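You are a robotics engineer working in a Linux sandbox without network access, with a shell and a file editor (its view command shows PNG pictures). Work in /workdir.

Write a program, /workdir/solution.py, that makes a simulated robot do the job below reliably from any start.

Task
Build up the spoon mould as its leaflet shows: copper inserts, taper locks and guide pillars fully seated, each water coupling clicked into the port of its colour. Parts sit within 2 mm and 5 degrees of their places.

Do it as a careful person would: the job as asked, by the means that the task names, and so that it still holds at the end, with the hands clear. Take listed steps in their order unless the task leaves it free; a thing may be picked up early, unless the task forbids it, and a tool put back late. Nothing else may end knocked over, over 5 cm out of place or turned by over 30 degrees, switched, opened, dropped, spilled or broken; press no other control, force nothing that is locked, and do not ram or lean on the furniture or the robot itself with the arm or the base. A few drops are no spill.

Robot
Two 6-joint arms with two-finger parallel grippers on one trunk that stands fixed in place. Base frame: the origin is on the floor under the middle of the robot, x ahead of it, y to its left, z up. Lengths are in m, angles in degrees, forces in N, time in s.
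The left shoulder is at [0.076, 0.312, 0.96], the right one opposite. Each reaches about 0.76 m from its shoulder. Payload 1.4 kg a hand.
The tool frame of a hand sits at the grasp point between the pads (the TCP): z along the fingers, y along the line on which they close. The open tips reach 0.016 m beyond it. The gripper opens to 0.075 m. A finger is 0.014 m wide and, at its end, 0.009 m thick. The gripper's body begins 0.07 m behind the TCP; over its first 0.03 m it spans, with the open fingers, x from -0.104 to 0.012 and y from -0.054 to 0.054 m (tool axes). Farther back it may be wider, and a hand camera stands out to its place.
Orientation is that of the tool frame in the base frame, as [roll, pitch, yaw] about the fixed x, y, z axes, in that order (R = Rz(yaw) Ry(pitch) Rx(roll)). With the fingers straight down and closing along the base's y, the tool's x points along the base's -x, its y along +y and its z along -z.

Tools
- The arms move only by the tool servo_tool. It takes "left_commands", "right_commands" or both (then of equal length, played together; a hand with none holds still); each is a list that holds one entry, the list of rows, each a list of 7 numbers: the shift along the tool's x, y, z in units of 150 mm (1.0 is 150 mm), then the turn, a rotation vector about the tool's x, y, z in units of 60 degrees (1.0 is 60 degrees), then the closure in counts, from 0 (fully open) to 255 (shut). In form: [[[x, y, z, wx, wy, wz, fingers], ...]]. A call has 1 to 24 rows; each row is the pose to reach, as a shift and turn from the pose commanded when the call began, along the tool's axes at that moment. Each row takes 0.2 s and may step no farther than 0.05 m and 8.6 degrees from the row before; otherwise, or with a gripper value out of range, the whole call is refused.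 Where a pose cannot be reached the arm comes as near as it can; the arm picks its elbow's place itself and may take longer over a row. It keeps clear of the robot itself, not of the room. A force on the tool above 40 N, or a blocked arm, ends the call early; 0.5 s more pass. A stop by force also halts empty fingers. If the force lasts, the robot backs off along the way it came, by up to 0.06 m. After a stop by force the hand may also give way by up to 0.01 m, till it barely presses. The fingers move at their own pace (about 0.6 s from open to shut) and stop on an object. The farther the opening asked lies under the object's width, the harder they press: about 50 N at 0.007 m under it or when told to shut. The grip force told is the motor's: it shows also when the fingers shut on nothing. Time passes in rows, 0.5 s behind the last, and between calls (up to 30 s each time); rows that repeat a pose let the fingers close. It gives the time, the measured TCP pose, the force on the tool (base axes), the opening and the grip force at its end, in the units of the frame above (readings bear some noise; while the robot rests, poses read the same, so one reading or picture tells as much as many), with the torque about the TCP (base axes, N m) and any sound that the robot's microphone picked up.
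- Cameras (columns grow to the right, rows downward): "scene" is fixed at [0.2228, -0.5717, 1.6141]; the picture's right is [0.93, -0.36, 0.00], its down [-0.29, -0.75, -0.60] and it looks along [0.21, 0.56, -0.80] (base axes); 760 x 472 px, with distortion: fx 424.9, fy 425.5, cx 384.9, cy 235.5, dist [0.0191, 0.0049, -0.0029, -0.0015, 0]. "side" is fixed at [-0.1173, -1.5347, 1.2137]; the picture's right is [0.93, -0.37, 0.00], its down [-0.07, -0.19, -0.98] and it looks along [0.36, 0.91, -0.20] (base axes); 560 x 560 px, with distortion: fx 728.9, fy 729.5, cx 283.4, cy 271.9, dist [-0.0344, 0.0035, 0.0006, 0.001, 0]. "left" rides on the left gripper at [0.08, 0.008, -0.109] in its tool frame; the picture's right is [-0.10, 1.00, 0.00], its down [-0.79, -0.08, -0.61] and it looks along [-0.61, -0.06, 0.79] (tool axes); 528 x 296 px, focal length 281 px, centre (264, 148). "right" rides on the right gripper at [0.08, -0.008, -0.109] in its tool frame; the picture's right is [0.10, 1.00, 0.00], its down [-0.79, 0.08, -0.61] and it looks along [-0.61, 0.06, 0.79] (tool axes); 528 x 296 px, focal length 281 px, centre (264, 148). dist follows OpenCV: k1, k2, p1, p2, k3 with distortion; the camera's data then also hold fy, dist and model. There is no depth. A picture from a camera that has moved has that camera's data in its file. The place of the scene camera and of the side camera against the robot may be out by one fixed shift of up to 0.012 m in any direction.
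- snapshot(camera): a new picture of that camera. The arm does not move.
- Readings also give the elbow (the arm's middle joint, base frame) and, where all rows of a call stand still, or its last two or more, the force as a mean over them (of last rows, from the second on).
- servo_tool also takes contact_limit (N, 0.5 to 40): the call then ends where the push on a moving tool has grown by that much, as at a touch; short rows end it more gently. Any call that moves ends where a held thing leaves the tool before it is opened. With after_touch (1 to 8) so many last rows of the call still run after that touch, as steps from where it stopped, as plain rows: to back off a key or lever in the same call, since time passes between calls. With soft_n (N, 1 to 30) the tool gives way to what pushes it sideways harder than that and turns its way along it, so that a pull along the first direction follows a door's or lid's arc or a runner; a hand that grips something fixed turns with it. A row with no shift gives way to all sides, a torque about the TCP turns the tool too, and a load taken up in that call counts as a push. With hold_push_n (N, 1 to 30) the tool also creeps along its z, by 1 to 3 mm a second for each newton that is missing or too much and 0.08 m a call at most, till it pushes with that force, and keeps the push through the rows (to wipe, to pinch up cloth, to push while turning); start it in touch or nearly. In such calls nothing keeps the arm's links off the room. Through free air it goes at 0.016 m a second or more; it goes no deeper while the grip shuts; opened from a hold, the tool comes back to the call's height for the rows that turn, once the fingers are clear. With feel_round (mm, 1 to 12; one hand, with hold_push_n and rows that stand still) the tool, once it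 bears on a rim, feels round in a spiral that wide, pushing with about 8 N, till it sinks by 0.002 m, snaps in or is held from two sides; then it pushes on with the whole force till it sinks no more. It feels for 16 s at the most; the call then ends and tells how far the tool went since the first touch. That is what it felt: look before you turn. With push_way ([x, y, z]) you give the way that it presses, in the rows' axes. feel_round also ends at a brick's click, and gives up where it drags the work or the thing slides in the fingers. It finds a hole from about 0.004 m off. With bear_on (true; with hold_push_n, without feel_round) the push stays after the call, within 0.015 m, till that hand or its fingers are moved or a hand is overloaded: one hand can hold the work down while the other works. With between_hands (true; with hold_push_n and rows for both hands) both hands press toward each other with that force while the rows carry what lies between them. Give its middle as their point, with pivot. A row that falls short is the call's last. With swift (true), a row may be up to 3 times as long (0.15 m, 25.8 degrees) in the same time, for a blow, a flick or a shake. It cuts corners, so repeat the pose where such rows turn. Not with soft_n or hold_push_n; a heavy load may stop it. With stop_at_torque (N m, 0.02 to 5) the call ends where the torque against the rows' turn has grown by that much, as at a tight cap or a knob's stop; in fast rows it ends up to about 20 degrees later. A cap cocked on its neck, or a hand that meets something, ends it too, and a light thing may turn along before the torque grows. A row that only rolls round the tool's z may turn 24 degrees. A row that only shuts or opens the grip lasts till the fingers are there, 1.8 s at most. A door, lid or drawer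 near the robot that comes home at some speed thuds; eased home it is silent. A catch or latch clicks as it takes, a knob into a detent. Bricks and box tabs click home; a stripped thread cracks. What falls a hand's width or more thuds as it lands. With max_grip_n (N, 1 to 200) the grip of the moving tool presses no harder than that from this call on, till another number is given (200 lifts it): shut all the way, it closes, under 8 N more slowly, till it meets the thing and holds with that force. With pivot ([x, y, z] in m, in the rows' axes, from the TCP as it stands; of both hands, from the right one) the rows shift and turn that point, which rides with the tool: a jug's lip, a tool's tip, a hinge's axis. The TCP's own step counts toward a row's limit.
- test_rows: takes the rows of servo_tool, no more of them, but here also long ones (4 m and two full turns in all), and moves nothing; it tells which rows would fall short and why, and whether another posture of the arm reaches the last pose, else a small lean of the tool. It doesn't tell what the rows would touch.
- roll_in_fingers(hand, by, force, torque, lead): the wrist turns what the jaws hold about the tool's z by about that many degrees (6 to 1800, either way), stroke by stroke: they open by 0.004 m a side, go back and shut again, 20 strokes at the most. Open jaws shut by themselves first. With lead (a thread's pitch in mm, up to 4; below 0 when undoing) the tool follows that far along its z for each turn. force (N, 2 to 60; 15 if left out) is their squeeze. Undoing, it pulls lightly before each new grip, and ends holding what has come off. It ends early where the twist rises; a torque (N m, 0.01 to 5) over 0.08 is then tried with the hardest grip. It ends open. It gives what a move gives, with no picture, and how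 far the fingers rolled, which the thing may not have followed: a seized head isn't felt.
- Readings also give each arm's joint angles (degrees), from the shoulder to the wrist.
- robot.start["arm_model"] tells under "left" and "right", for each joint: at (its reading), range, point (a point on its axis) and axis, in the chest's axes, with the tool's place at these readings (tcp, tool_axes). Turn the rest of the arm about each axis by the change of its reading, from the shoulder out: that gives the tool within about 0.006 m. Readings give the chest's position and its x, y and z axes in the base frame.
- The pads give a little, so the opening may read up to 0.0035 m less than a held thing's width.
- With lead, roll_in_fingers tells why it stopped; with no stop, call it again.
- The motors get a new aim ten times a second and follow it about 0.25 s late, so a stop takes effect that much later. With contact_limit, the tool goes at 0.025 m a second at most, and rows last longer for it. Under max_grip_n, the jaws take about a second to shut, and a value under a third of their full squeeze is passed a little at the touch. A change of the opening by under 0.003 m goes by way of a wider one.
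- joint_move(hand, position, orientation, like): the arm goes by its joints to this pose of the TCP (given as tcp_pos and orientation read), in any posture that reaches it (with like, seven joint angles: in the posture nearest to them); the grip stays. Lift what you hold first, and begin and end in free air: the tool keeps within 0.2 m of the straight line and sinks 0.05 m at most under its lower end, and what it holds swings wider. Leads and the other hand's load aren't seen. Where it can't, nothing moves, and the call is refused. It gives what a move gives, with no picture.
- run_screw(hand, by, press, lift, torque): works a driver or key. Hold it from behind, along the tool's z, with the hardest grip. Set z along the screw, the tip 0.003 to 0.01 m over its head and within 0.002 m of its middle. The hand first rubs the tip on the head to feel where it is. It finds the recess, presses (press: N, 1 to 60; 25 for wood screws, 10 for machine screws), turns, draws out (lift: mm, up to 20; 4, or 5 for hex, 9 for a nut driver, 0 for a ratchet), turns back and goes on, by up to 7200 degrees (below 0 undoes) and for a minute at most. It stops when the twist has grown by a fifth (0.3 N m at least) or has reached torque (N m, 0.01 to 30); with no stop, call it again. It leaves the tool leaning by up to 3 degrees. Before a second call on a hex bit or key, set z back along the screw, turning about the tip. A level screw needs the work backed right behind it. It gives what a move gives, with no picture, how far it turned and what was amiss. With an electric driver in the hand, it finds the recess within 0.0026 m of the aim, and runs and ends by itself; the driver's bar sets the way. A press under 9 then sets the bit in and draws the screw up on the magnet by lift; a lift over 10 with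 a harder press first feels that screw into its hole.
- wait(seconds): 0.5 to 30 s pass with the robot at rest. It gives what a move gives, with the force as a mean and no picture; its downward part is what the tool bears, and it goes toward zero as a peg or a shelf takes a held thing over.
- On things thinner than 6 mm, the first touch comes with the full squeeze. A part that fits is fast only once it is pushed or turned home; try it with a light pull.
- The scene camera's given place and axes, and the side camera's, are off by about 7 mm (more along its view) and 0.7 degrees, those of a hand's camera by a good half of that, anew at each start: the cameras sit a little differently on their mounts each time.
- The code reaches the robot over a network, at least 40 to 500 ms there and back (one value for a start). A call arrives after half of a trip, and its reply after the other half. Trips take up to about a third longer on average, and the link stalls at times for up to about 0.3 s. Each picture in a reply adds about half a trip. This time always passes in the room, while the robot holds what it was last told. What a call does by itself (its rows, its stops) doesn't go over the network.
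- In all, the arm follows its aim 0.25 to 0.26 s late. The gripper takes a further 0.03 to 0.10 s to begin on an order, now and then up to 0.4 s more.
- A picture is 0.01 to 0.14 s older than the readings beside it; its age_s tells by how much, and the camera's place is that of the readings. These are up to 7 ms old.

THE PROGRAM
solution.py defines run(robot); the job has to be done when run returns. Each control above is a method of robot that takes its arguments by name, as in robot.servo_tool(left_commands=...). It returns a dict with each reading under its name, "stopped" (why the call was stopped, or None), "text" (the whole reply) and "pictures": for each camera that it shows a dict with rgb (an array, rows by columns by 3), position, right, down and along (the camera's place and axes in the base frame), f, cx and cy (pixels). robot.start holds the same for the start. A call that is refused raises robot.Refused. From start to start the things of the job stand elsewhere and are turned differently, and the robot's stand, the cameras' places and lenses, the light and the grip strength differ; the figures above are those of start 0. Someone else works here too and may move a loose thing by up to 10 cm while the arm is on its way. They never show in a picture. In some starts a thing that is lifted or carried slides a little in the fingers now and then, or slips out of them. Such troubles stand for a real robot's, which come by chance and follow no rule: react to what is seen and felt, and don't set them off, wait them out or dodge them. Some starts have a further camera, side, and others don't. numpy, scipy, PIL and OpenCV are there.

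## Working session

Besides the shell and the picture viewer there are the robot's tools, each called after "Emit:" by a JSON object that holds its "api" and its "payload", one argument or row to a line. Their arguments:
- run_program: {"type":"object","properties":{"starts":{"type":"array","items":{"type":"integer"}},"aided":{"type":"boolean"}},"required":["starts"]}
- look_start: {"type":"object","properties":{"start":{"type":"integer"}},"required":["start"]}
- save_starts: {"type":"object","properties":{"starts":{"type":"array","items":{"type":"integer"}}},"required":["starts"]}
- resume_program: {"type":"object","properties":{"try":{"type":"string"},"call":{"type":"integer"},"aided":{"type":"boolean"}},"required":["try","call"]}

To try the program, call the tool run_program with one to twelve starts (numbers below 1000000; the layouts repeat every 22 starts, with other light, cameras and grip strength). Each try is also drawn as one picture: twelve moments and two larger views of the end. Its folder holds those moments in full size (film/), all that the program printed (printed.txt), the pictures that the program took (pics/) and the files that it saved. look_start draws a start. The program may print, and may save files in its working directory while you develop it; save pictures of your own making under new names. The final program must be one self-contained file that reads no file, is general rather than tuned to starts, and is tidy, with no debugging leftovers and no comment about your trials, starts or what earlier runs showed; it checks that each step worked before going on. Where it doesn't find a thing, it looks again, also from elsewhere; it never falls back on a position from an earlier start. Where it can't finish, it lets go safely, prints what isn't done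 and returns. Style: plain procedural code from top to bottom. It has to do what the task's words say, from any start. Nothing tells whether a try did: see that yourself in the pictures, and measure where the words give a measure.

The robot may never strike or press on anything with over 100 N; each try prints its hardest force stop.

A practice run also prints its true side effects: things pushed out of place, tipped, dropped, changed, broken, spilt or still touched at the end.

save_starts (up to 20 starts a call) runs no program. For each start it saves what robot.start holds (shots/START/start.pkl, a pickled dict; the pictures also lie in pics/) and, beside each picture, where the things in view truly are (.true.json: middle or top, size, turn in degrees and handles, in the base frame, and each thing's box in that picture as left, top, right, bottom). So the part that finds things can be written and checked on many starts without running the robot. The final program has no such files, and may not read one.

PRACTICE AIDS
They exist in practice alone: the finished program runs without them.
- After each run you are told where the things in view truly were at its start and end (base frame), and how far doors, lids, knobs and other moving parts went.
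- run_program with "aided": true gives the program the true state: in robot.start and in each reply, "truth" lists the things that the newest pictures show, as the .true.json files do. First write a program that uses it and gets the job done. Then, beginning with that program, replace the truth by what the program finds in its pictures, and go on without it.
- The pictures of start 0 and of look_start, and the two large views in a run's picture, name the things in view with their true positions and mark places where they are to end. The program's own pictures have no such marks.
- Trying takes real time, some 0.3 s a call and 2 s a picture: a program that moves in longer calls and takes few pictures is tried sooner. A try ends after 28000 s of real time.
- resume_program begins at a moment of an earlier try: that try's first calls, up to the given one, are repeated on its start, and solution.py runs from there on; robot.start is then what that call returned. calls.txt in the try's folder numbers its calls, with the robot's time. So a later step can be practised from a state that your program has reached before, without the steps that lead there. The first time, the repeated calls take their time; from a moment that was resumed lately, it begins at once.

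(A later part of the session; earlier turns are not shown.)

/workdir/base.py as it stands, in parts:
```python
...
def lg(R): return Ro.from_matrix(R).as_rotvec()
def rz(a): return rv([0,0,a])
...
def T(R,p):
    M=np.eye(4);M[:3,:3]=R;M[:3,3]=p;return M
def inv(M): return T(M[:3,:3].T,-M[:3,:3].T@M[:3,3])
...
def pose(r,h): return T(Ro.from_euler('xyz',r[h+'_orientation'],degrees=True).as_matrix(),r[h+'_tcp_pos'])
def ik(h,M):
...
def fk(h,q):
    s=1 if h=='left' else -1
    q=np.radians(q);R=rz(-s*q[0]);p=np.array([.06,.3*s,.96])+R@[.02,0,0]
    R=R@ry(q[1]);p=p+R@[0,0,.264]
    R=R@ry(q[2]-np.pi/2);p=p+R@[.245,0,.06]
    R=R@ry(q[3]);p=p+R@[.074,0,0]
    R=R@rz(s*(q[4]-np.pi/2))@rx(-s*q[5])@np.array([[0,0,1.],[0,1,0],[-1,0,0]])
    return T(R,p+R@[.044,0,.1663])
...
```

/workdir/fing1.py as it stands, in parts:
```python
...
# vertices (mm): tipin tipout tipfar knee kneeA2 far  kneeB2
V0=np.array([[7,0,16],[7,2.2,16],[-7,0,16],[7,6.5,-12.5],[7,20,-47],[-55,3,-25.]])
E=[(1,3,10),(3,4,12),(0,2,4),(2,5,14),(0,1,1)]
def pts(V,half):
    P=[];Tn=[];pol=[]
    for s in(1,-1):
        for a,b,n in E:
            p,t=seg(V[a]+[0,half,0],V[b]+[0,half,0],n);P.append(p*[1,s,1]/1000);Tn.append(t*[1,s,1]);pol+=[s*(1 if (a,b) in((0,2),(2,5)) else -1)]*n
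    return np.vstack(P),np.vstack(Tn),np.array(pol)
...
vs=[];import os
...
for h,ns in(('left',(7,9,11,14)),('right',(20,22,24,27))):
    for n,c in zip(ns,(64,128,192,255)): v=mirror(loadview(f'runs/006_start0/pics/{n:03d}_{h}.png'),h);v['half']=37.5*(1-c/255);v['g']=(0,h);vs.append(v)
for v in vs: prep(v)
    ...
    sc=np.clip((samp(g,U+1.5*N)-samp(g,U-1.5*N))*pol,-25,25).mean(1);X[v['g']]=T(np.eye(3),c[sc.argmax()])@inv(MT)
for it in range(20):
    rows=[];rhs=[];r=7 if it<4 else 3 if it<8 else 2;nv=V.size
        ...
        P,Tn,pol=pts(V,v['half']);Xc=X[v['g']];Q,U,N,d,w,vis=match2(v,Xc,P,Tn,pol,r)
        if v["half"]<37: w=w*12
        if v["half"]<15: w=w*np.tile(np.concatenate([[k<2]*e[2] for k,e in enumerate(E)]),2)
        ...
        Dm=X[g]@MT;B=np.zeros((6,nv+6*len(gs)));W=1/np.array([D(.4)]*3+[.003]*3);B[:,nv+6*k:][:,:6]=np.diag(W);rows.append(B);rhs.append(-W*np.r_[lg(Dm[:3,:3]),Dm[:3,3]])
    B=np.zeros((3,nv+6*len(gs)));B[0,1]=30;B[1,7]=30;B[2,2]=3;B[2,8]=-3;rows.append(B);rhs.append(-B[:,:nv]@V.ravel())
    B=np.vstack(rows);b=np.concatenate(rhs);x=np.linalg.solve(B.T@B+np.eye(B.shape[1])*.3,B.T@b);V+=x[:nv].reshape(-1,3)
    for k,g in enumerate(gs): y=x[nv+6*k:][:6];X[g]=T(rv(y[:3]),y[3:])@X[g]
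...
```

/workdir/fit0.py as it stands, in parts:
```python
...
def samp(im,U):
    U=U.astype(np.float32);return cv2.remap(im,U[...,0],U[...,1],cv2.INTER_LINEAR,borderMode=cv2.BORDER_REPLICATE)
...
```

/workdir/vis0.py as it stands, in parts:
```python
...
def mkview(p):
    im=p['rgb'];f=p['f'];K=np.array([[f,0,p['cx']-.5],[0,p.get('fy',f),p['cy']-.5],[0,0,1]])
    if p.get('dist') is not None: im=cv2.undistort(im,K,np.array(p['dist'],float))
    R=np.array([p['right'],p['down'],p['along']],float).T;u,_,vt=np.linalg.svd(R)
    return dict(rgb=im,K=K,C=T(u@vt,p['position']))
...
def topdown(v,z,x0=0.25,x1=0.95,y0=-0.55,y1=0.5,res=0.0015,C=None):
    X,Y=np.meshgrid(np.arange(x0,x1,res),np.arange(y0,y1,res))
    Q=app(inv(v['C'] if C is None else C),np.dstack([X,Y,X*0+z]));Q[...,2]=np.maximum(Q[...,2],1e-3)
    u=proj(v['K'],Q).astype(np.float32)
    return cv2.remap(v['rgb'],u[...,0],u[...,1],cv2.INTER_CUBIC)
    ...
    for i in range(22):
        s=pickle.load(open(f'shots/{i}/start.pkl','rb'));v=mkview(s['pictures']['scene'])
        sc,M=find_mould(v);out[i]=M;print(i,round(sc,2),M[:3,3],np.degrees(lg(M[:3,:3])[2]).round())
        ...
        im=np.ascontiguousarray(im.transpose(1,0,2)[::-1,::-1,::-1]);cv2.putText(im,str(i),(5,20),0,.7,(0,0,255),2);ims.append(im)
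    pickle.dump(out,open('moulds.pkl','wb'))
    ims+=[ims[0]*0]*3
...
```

View /workdir/v/a.png

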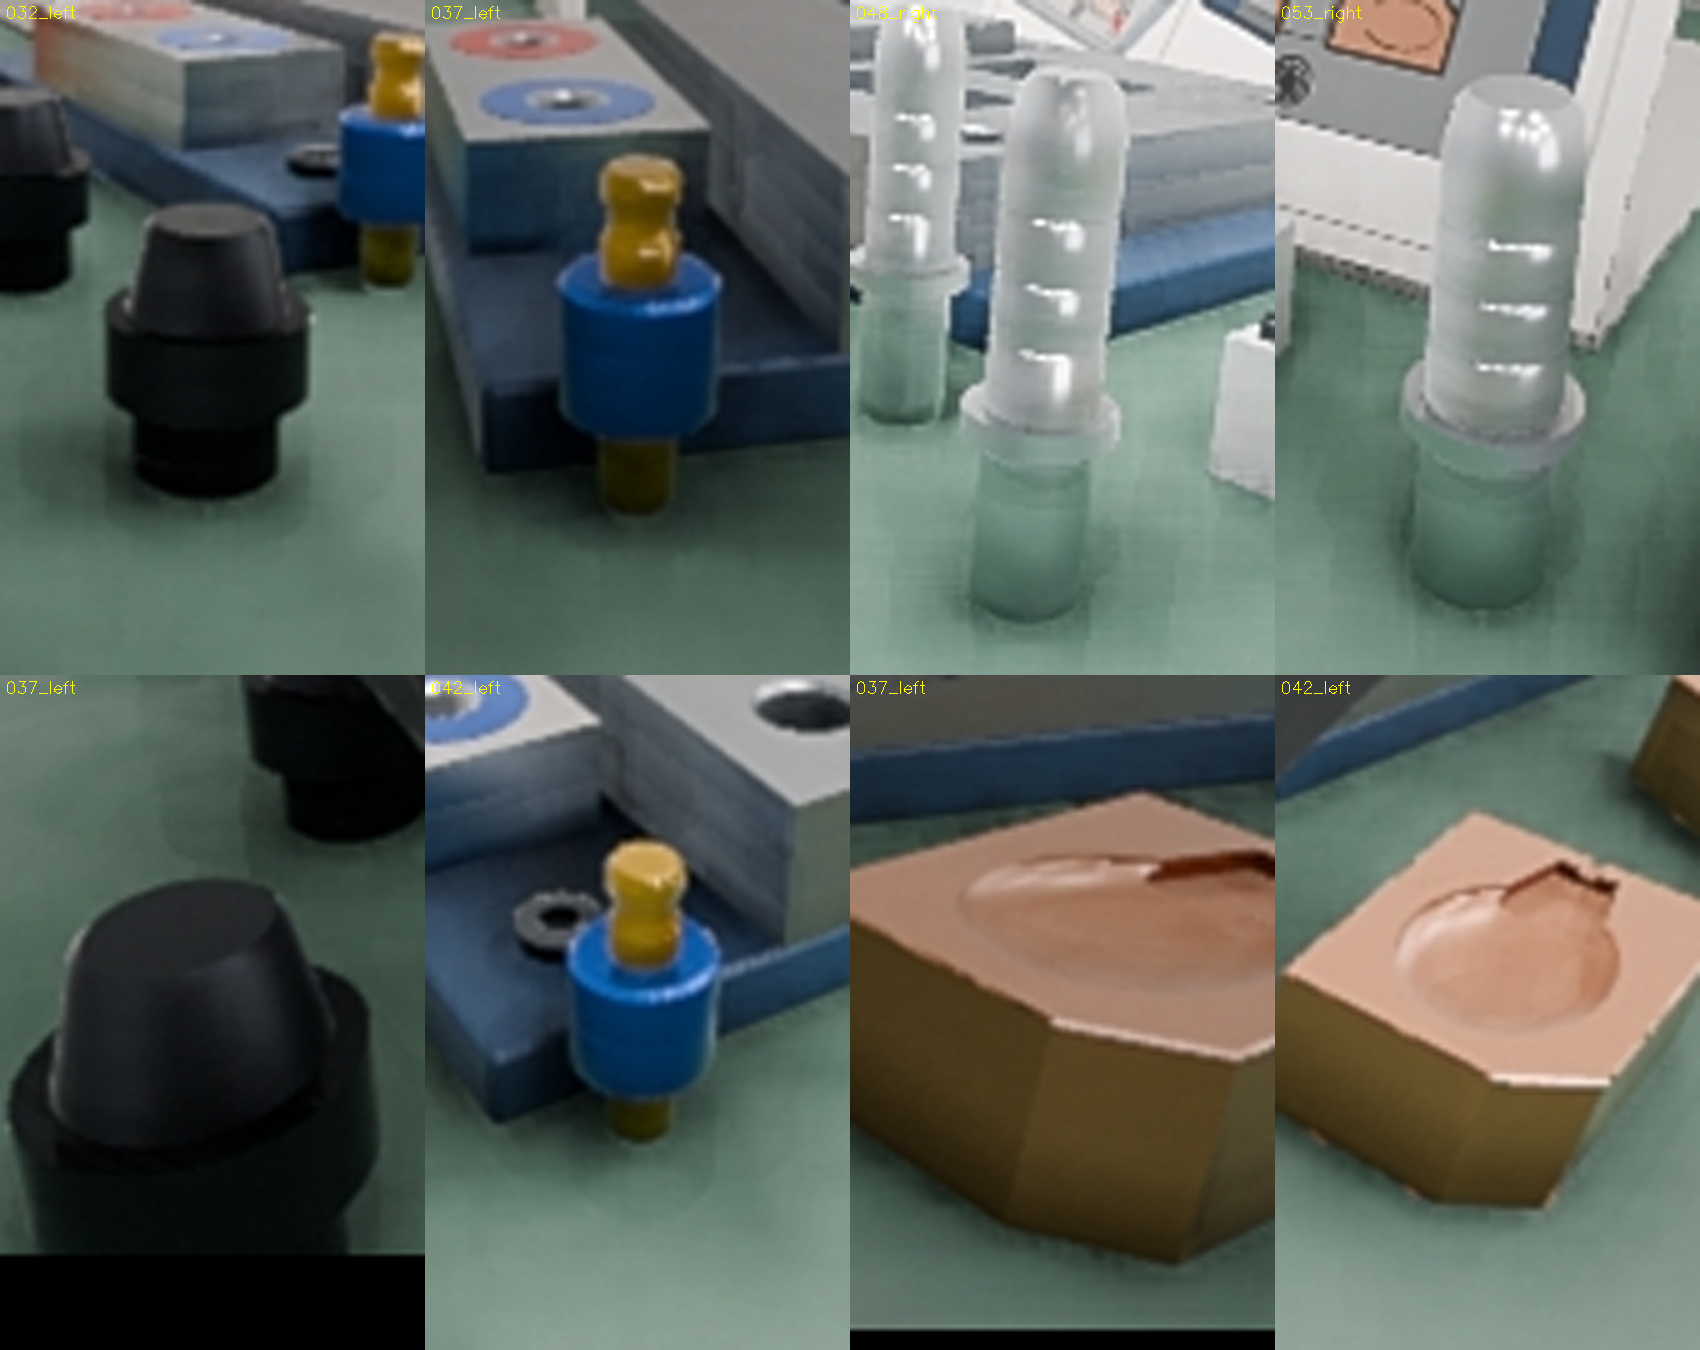

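```bash
cd /workdir && python - <<'E'
s=open('fing1.py').read()
s=s.replace("    B=np.zeros((3,nv+6*len(gs)));B[0,1]=30;B[1,7]=30;B[2,2]=3;B[2,8]=-3;rows.append(B);rhs.append(-B[:,:nv]@V.ravel())",
"""    W=np.array([[30,30,30],[30,1,30],[30,3,30],[30,.3,.3],[1,.3,30],[30,.3,.3]]).ravel();B=np.zeros((nv,nv+6*len(gs)));B[:,:nv]=np.diag(W);rows.append(B);rhs.append(W*(V0-V).ravel())
    for v in vs[-8:]:
        hs=v['half']+np.arange(-3,3,.1);k=np.tile(np.concatenate([[k<2]*e[2] for k,e in enumerate(E)]),2)
        def sc(h):
            P,Tn,pol=pts(V,h);Q,U,N=pn(v,X[v['g']],P[k],Tn[k]);return np.clip((samp(v['f'],(U+.7*N)[None])-samp(v['f'],(U-.7*N)[None])).mean(2)[0]*pol[k],-65,65).mean()
        if v['half']>0: v['half']=hs[np.argmax([sc(h) for h in hs])]""")
s+="\nprint([round(v['half']*2,1) for v in vs[-8:]])"
open('fing1.py','w').write(s)
E
python fing1.py
```

```text
[[  6.9  -0.8  16.1]
 [  7.    1.5  15.9]
 [ -6.9  -0.9  15.9]
 [  7.1   6.1 -10.4]
 [  7.2  21.2 -47. ]
 [-55.    1.4 -42.3]]
[-0.2 -0.1  0.   0.2  0.7 -3.3] [0.3 0.2 0.3 2.3 2.5 4.7] [ 0.7  0.6  0.7  6.3  8.3 16.1] [[  0.1  -0.4  -0.3  -0.1  -1.  -10.5]
 [ -0.2  -0.3   0.2   3.5   2.2  -3.4]]
[  4.  11.  99.  97.  89.  99.  95. 100.  95. 100.  92.  99.  92.  95.  91.  94.  96.  97.  96.  92.  97.  99.  91.  95.  94.  91.  91.  95.  93.  99.  99.  94.  95.
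  94.  96.  95.  94.  97.  94.  99.  90.  97.  97.  99.  92.  98.  92.  94.  97.  94.  92.  96.  99.  97.  95.  94.  91.  92.  95.  95.  98.  93. 100.  96.  98.  98.]
[np.float64(55.6), np.float64(37.4), np.float64(20.1), 0.0, np.float64(55.8), np.float64(37.6), np.float64(20.3), 0.0]
```

View /workdir/v/a.png

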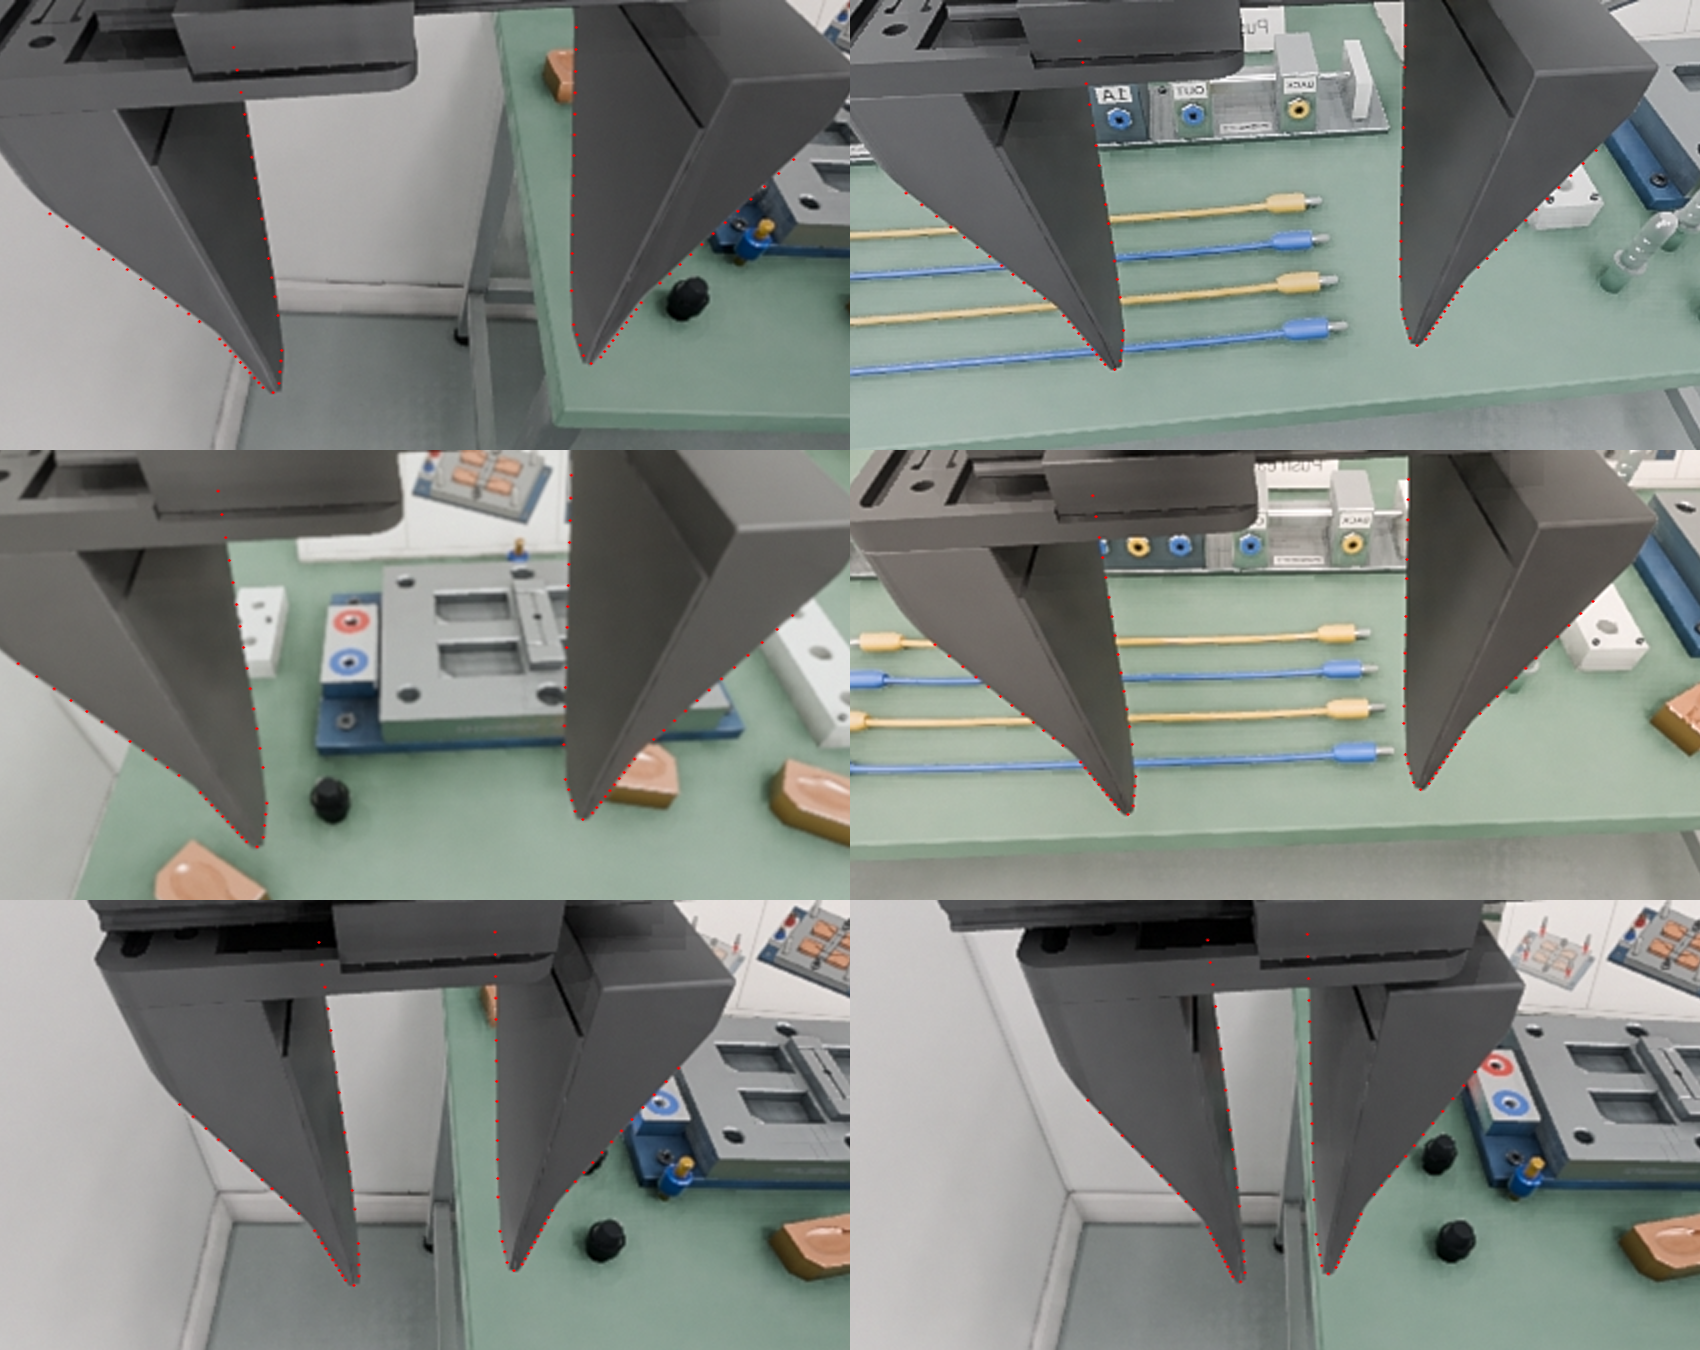

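```bash
cd /workdir && python - <<'E'
s=open('fing1.py').read()
s=s.replace("v['half']=37.5*(1-c/255)","v['half']={7:56.1,9:36.9,11:19.3,14:-1.5,20:56.2,22:37.3,24:18.9,27:-1.5}[n]/2")
s=s.replace("if v['half']>0: v['half']=hs","if v['half']<3: v['half']=hs")
s=s.replace("[[30,30,30],[30,1,30],[30,3,30],[30,.3,.3],[1,.3,30],[30,.3,.3]]","[[30,.1,30],[30,.1,30],[30,.1,30],[30,.1,.1],[30,.1,30],[30,.1,.1]]")
s=s.replace('if v["half"]<37: w=w*12','if v["g"][0]==0: w=w*6').replace("[-55,3,-25.]","[-42,1.2,-29.]").replace('range(20)','range(30)').replace('np.eye(B.shape[1])*.3','np.eye(B.shape[1])*.1')
open('fing1.py','w').write(s)
E
python fing1.py
```

```text
[[  7.   -0.2  16. ]
 [  7.    2.6  16. ]
 [ -7.   -0.1  15.9]
 [  7.    7.3 -10.6]
 [  7.   22.5 -47. ]
 [-42.    1.4 -27.3]]
[-0.1 -0.   0.  -0.   0.8 -0.1] [0.3 0.3 0.2 2.4 2.6 4.8] [ 0.8  0.7  0.7  6.7  8.4 13.3] [[ 0.4 -0.3 -0.4 -0.3 -1.  -5.4]
 [-0.  -0.2  0.2  3.6  2.4  1.2]]
[ 96. 100.  99.  95.  91.  98.  95. 100.  99. 100.  91.  99.  94.  99.  93.  95.  95.  95.  93.  95.  97.  99.  91.  99.  96.  91.  95.  96.  95.  99.  96.  91.  96.
  94.  94.  91.  97.  96.  94.  98.  95.  94. 100.  99.  92. 100.  92.  95.  94.  94.  91.  96.  98.  95.  92.  94.  92.  95.  94.  96.  98.  93. 100.  96. 100. 100.]
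[56.1, 36.9, 19.3, np.float64(-2.1), 56.2, 37.3, 18.9, np.float64(-1.9)]
```

```bash
cd /workdir
head -5 kerr.py | cut -c1-900; python - <<'E'
from vis0 import *
log=pickle.load(open('runs/005_start1/log.pkl','rb'))
o=[]
for i,(k,h,M,r) in enumerate(log):
    if k=='snap' and h=='left':
        p=r['pictures'][h];v=mkview(p);m=inv(pose(log[i-1][3],h))@v['C'];o.append(np.r_[m[:3,3]*1000,np.degrees(lg(m[:3,:3]))])
print(np.mean(o,0),np.std(o,0));print({k:p[k] for k in p if k!='rgb'});print(r['text'],r['taken'])
s=pickle.load(open('shots/1/start.pkl','rb'));m=inv(pose(s,'left'))@mkview(s['pictures']['left'])['C'];print(m[:3,3]*1000,np.degrees(lg(m[:3,:3])))
print(s.keys())
E
```

```text
from ba1 import *
PAR=dict(pu=90,pv=122,hu=66,hv=102,hr=7.9,hR=9.9,lu=72,lr=9.9,ku0=11.8,ku1=50.2,kv0=15.8,kv1=78.2,ru=48.2,rv=12.9,rz=10.9,ou=24,ov=147.8,oz=-5.9,oR=15.1,mu=44.4,mv0=127.6,mv1=168,ck=1.5,ch=1.3,pz=-26.2,bv0=-146,bv1=171)
if __name__=='__main__':
    p,mp,d2=pickle.load(open('data2.pkl','rb'));data=pickle.load(open('data1.pkl','rb'));k=0
    for i,v in enumerate(data):
[  80.492     6.414  -108.7852  -28.4665  -31.3485   91.7415] [0.7009 0.4999 0.3977 0.143  0.0538 0.1909]
{'position': array([0.3622, 0.1237, 0.9511]), 'right': array([0.4803, 0.8768, 0.0231]), 'down': array([ 0.5221, -0.3069,  0.7957]), 'along': array([ 0.7048, -0.3701, -0.6053]), 'f': 281.4, 'cx': 264.0, 'cy': 148.0, 'age_s': 0.014}Traceback (most recent call last):
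  File "<stdin>", line 7, in <module>
KeyError: 'taken'
```

```bash
cd /workdir && python - <<'E'
from vis0 import *
Ms=pickle.load(open('moulds.pkl','rb'));ims=[]
for i in range(22):
    s=pickle.load(open(f'shots/{i}/start.pkl','rb'));v=mkview(s['pictures']['scene']);M=Ms[i]
    if i==16 and M[0,0]<0: M=M@T(rz(np.pi),[0,0,0])
    im=topdown(v,.745,-.32,.36,-.50,.42,.0027,C=inv(T(M[:3,:3],[*M[:2,3],0]))@v['C'])
    im=np.ascontiguousarray(im.transpose(1,0,2)[::-1,::-1,::-1]);cv2.putText(im,str(i),(5,20),0,.7,(0,0,255),2)
    for u in(.147,-.25): y=int((.36-u)/.0027);cv2.line(im,(0,y),(im.shape[1],y),(0,255,255),1)
    for w in(.3,-.35): x=int((.42-w)/.0027);cv2.line(im,(x,0),(x,im.shape[0]),(0,255,255),1)
    ims.append(im)
ims+=[ims[0]*0]*3
cv2.imwrite('v/a.png',np.vstack([np.hstack(ims[k:k+5]) for k in range(0,25,5)]))
E
```

```text
(no output)
```

View /workdir/v/a.png

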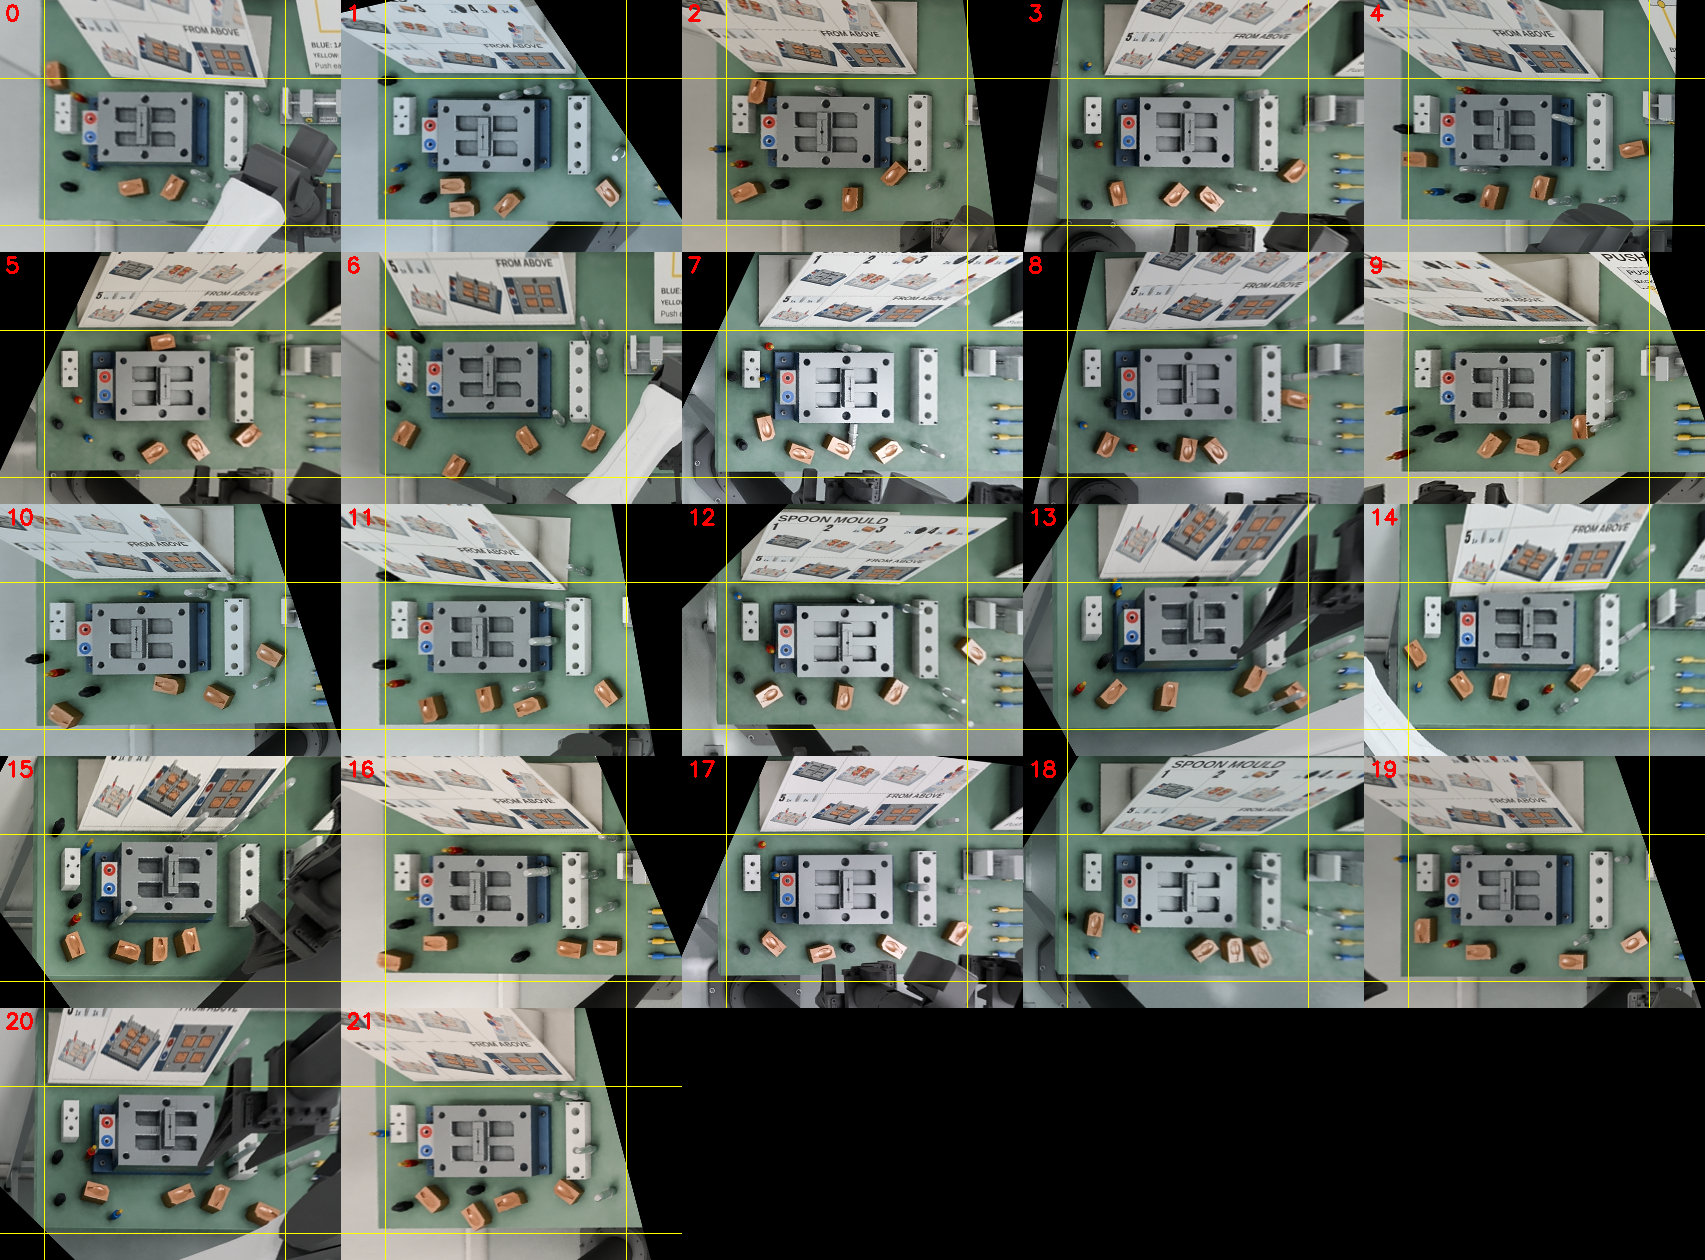

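```bash
cd /workdir && python - <<'E'
from vis0 import *
np.set_printoptions(precision=2)
MT=np.eye(4);MT[:3]=[[-.0977,-.7871,-.6091,.0803],[.9952,-.0773,-.0598,.0077],[0,-.6120,.7909,-.1089]]
for f in('runs/005_start1/log.pkl','runs/006_start0/log.pkl'):
  log=pickle.load(open(f,'rb'));o=[]
  for i,(k,h,M,r) in enumerate(log):
    if k=='snap' and h=='left' and log[i-1][0]!='snap':
        p=r['pictures'][h];v=mkview(p);rr=log[i-1][3];A=pose(rr,h);q=np.delete(rr[h+'_joint angles'],2);B=fk(h,q);C=v['C']@inv(MT)
        o.append(np.r_[(A[:3,3]-B[:3,3])*1000,(C[:3,3]-B[:3,3])*1000,np.degrees(lg(A[:3,:3]@B[:3,:3].T)),np.degrees(lg(C[:3,:3]@B[:3,:3].T)),ik(h,C)[0]-q])
  o=np.array(o);print(o[:8]);print(o.mean(0));print(o.std(0))
E
```

```text
[[-0.15 -0.26  0.07 -0.97 -2.13  0.08  0.03 -0.02 -0.11 -0.04 -0.06  0.16  0.32 -0.09  0.12 -0.1   0.07  0.48]
 [ 0.35  0.4  -0.14 -0.84 -0.8  -0.21  0.08  0.01  0.05  0.02 -0.04  0.04  0.14 -0.14  0.3  -0.19  0.04  0.18]
 [-0.2  -0.54  0.69 -1.1  -0.98  0.64 -0.03 -0.08 -0.03  0.   -0.08  0.07  0.18 -0.22  0.26 -0.08  0.15  0.22]
 [ 0.04 -0.47  0.05 -1.23 -1.49  0.01 -0.09 -0.01 -0.05 -0.05 -0.02 -0.08  0.21 -0.18  0.31 -0.17  0.01  0.13]
 [-0.08  0.12 -0.3  -1.22 -0.79 -0.46  0.02  0.08  0.01  0.07  0.05  0.14  0.18 -0.06  0.19 -0.02  0.16  0.28]
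 [ 0.21  0.06  0.41 -0.47 -1.01  0.13 -0.04 -0.09  0.06  0.01 -0.07 -0.03  0.17 -0.05  0.06 -0.08  0.05  0.13]
 [ 0.36  0.13 -0.2  -0.74 -0.76 -0.53 -0.   -0.02  0.02  0.05  0.04  0.15  0.14  0.01  0.09 -0.1   0.1   0.27]
 [-0.07  0.15  0.11 -0.93 -1.1  -0.33  0.   -0.    0.01 -0.03 -0.01  0.02  0.17 -0.09  0.24 -0.25  0.03  0.2 ]]
[ 0.08 -0.01  0.06 -0.89 -0.98 -0.1  -0.01 -0.02  0.    0.01 -0.04  0.05  0.17 -0.11  0.21 -0.13  0.08  0.21]
[0.26 0.24 0.28 0.42 0.38 0.39 0.04 0.05 0.06 0.08 0.08 0.21 0.05 0.05 0.08 0.08 0.04 0.19]
[[-0.3   0.13 -0.17 -1.12  0.81 -0.32 -0.03  0.13  0.   -0.15  0.14  0.07 -0.29  0.02  0.07  0.09 -0.08 -0.22]
 [ 0.02 -0.12  0.03 -0.63  0.72  0.06 -0.04  0.02  0.   -0.14  0.07 -0.02 -0.23  0.05 -0.06  0.13 -0.09 -0.25]
 [ 0.12 -0.43 -0.01 -0.44  0.75 -0.21 -0.04 -0.08  0.   -0.12  0.02  0.01 -0.23  0.04  0.01  0.02 -0.1  -0.22]
 [ 0.23 -0.32  0.29 -0.32  0.82  0.06 -0.04 -0.08  0.   -0.09 -0.03 -0.01 -0.23  0.02 -0.04  0.03 -0.1  -0.24]
 [-0.15  0.2  -0.08 -0.8   1.07 -0.33  0.02 -0.08  0.1  -0.12  0.01  0.09 -0.33 -0.01  0.08 -0.02 -0.1  -0.24]
 [ 0.25  0.29  0.08 -0.55  1.59  0.07  0.01 -0.01  0.12 -0.11  0.03  0.08 -0.4  -0.08  0.06  0.12 -0.27 -0.21]
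 [ 0.23  0.41  0.2  -0.57  1.44  0.37 -0.04  0.03  0.06 -0.11  0.03  0.08 -0.26 -0.22  0.21  0.01 -0.2  -0.08]
 [ 0.15 -0.04 -0.12 -0.67  1.13 -0.04  0.01 -0.04 -0.06 -0.05  0.01 -0.01 -0.18 -0.15  0.24 -0.08 -0.12 -0.16]]
[ 0.07  0.02  0.03 -0.64  1.04 -0.04 -0.02 -0.01  0.03 -0.11  0.03  0.04 -0.27 -0.04  0.07  0.04 -0.13 -0.2 ]
[0.19 0.28 0.15 0.23 0.31 0.22 0.03 0.07 0.05 0.03 0.05 0.05 0.07 0.09 0.1  0.07 0.06 0.05]
```

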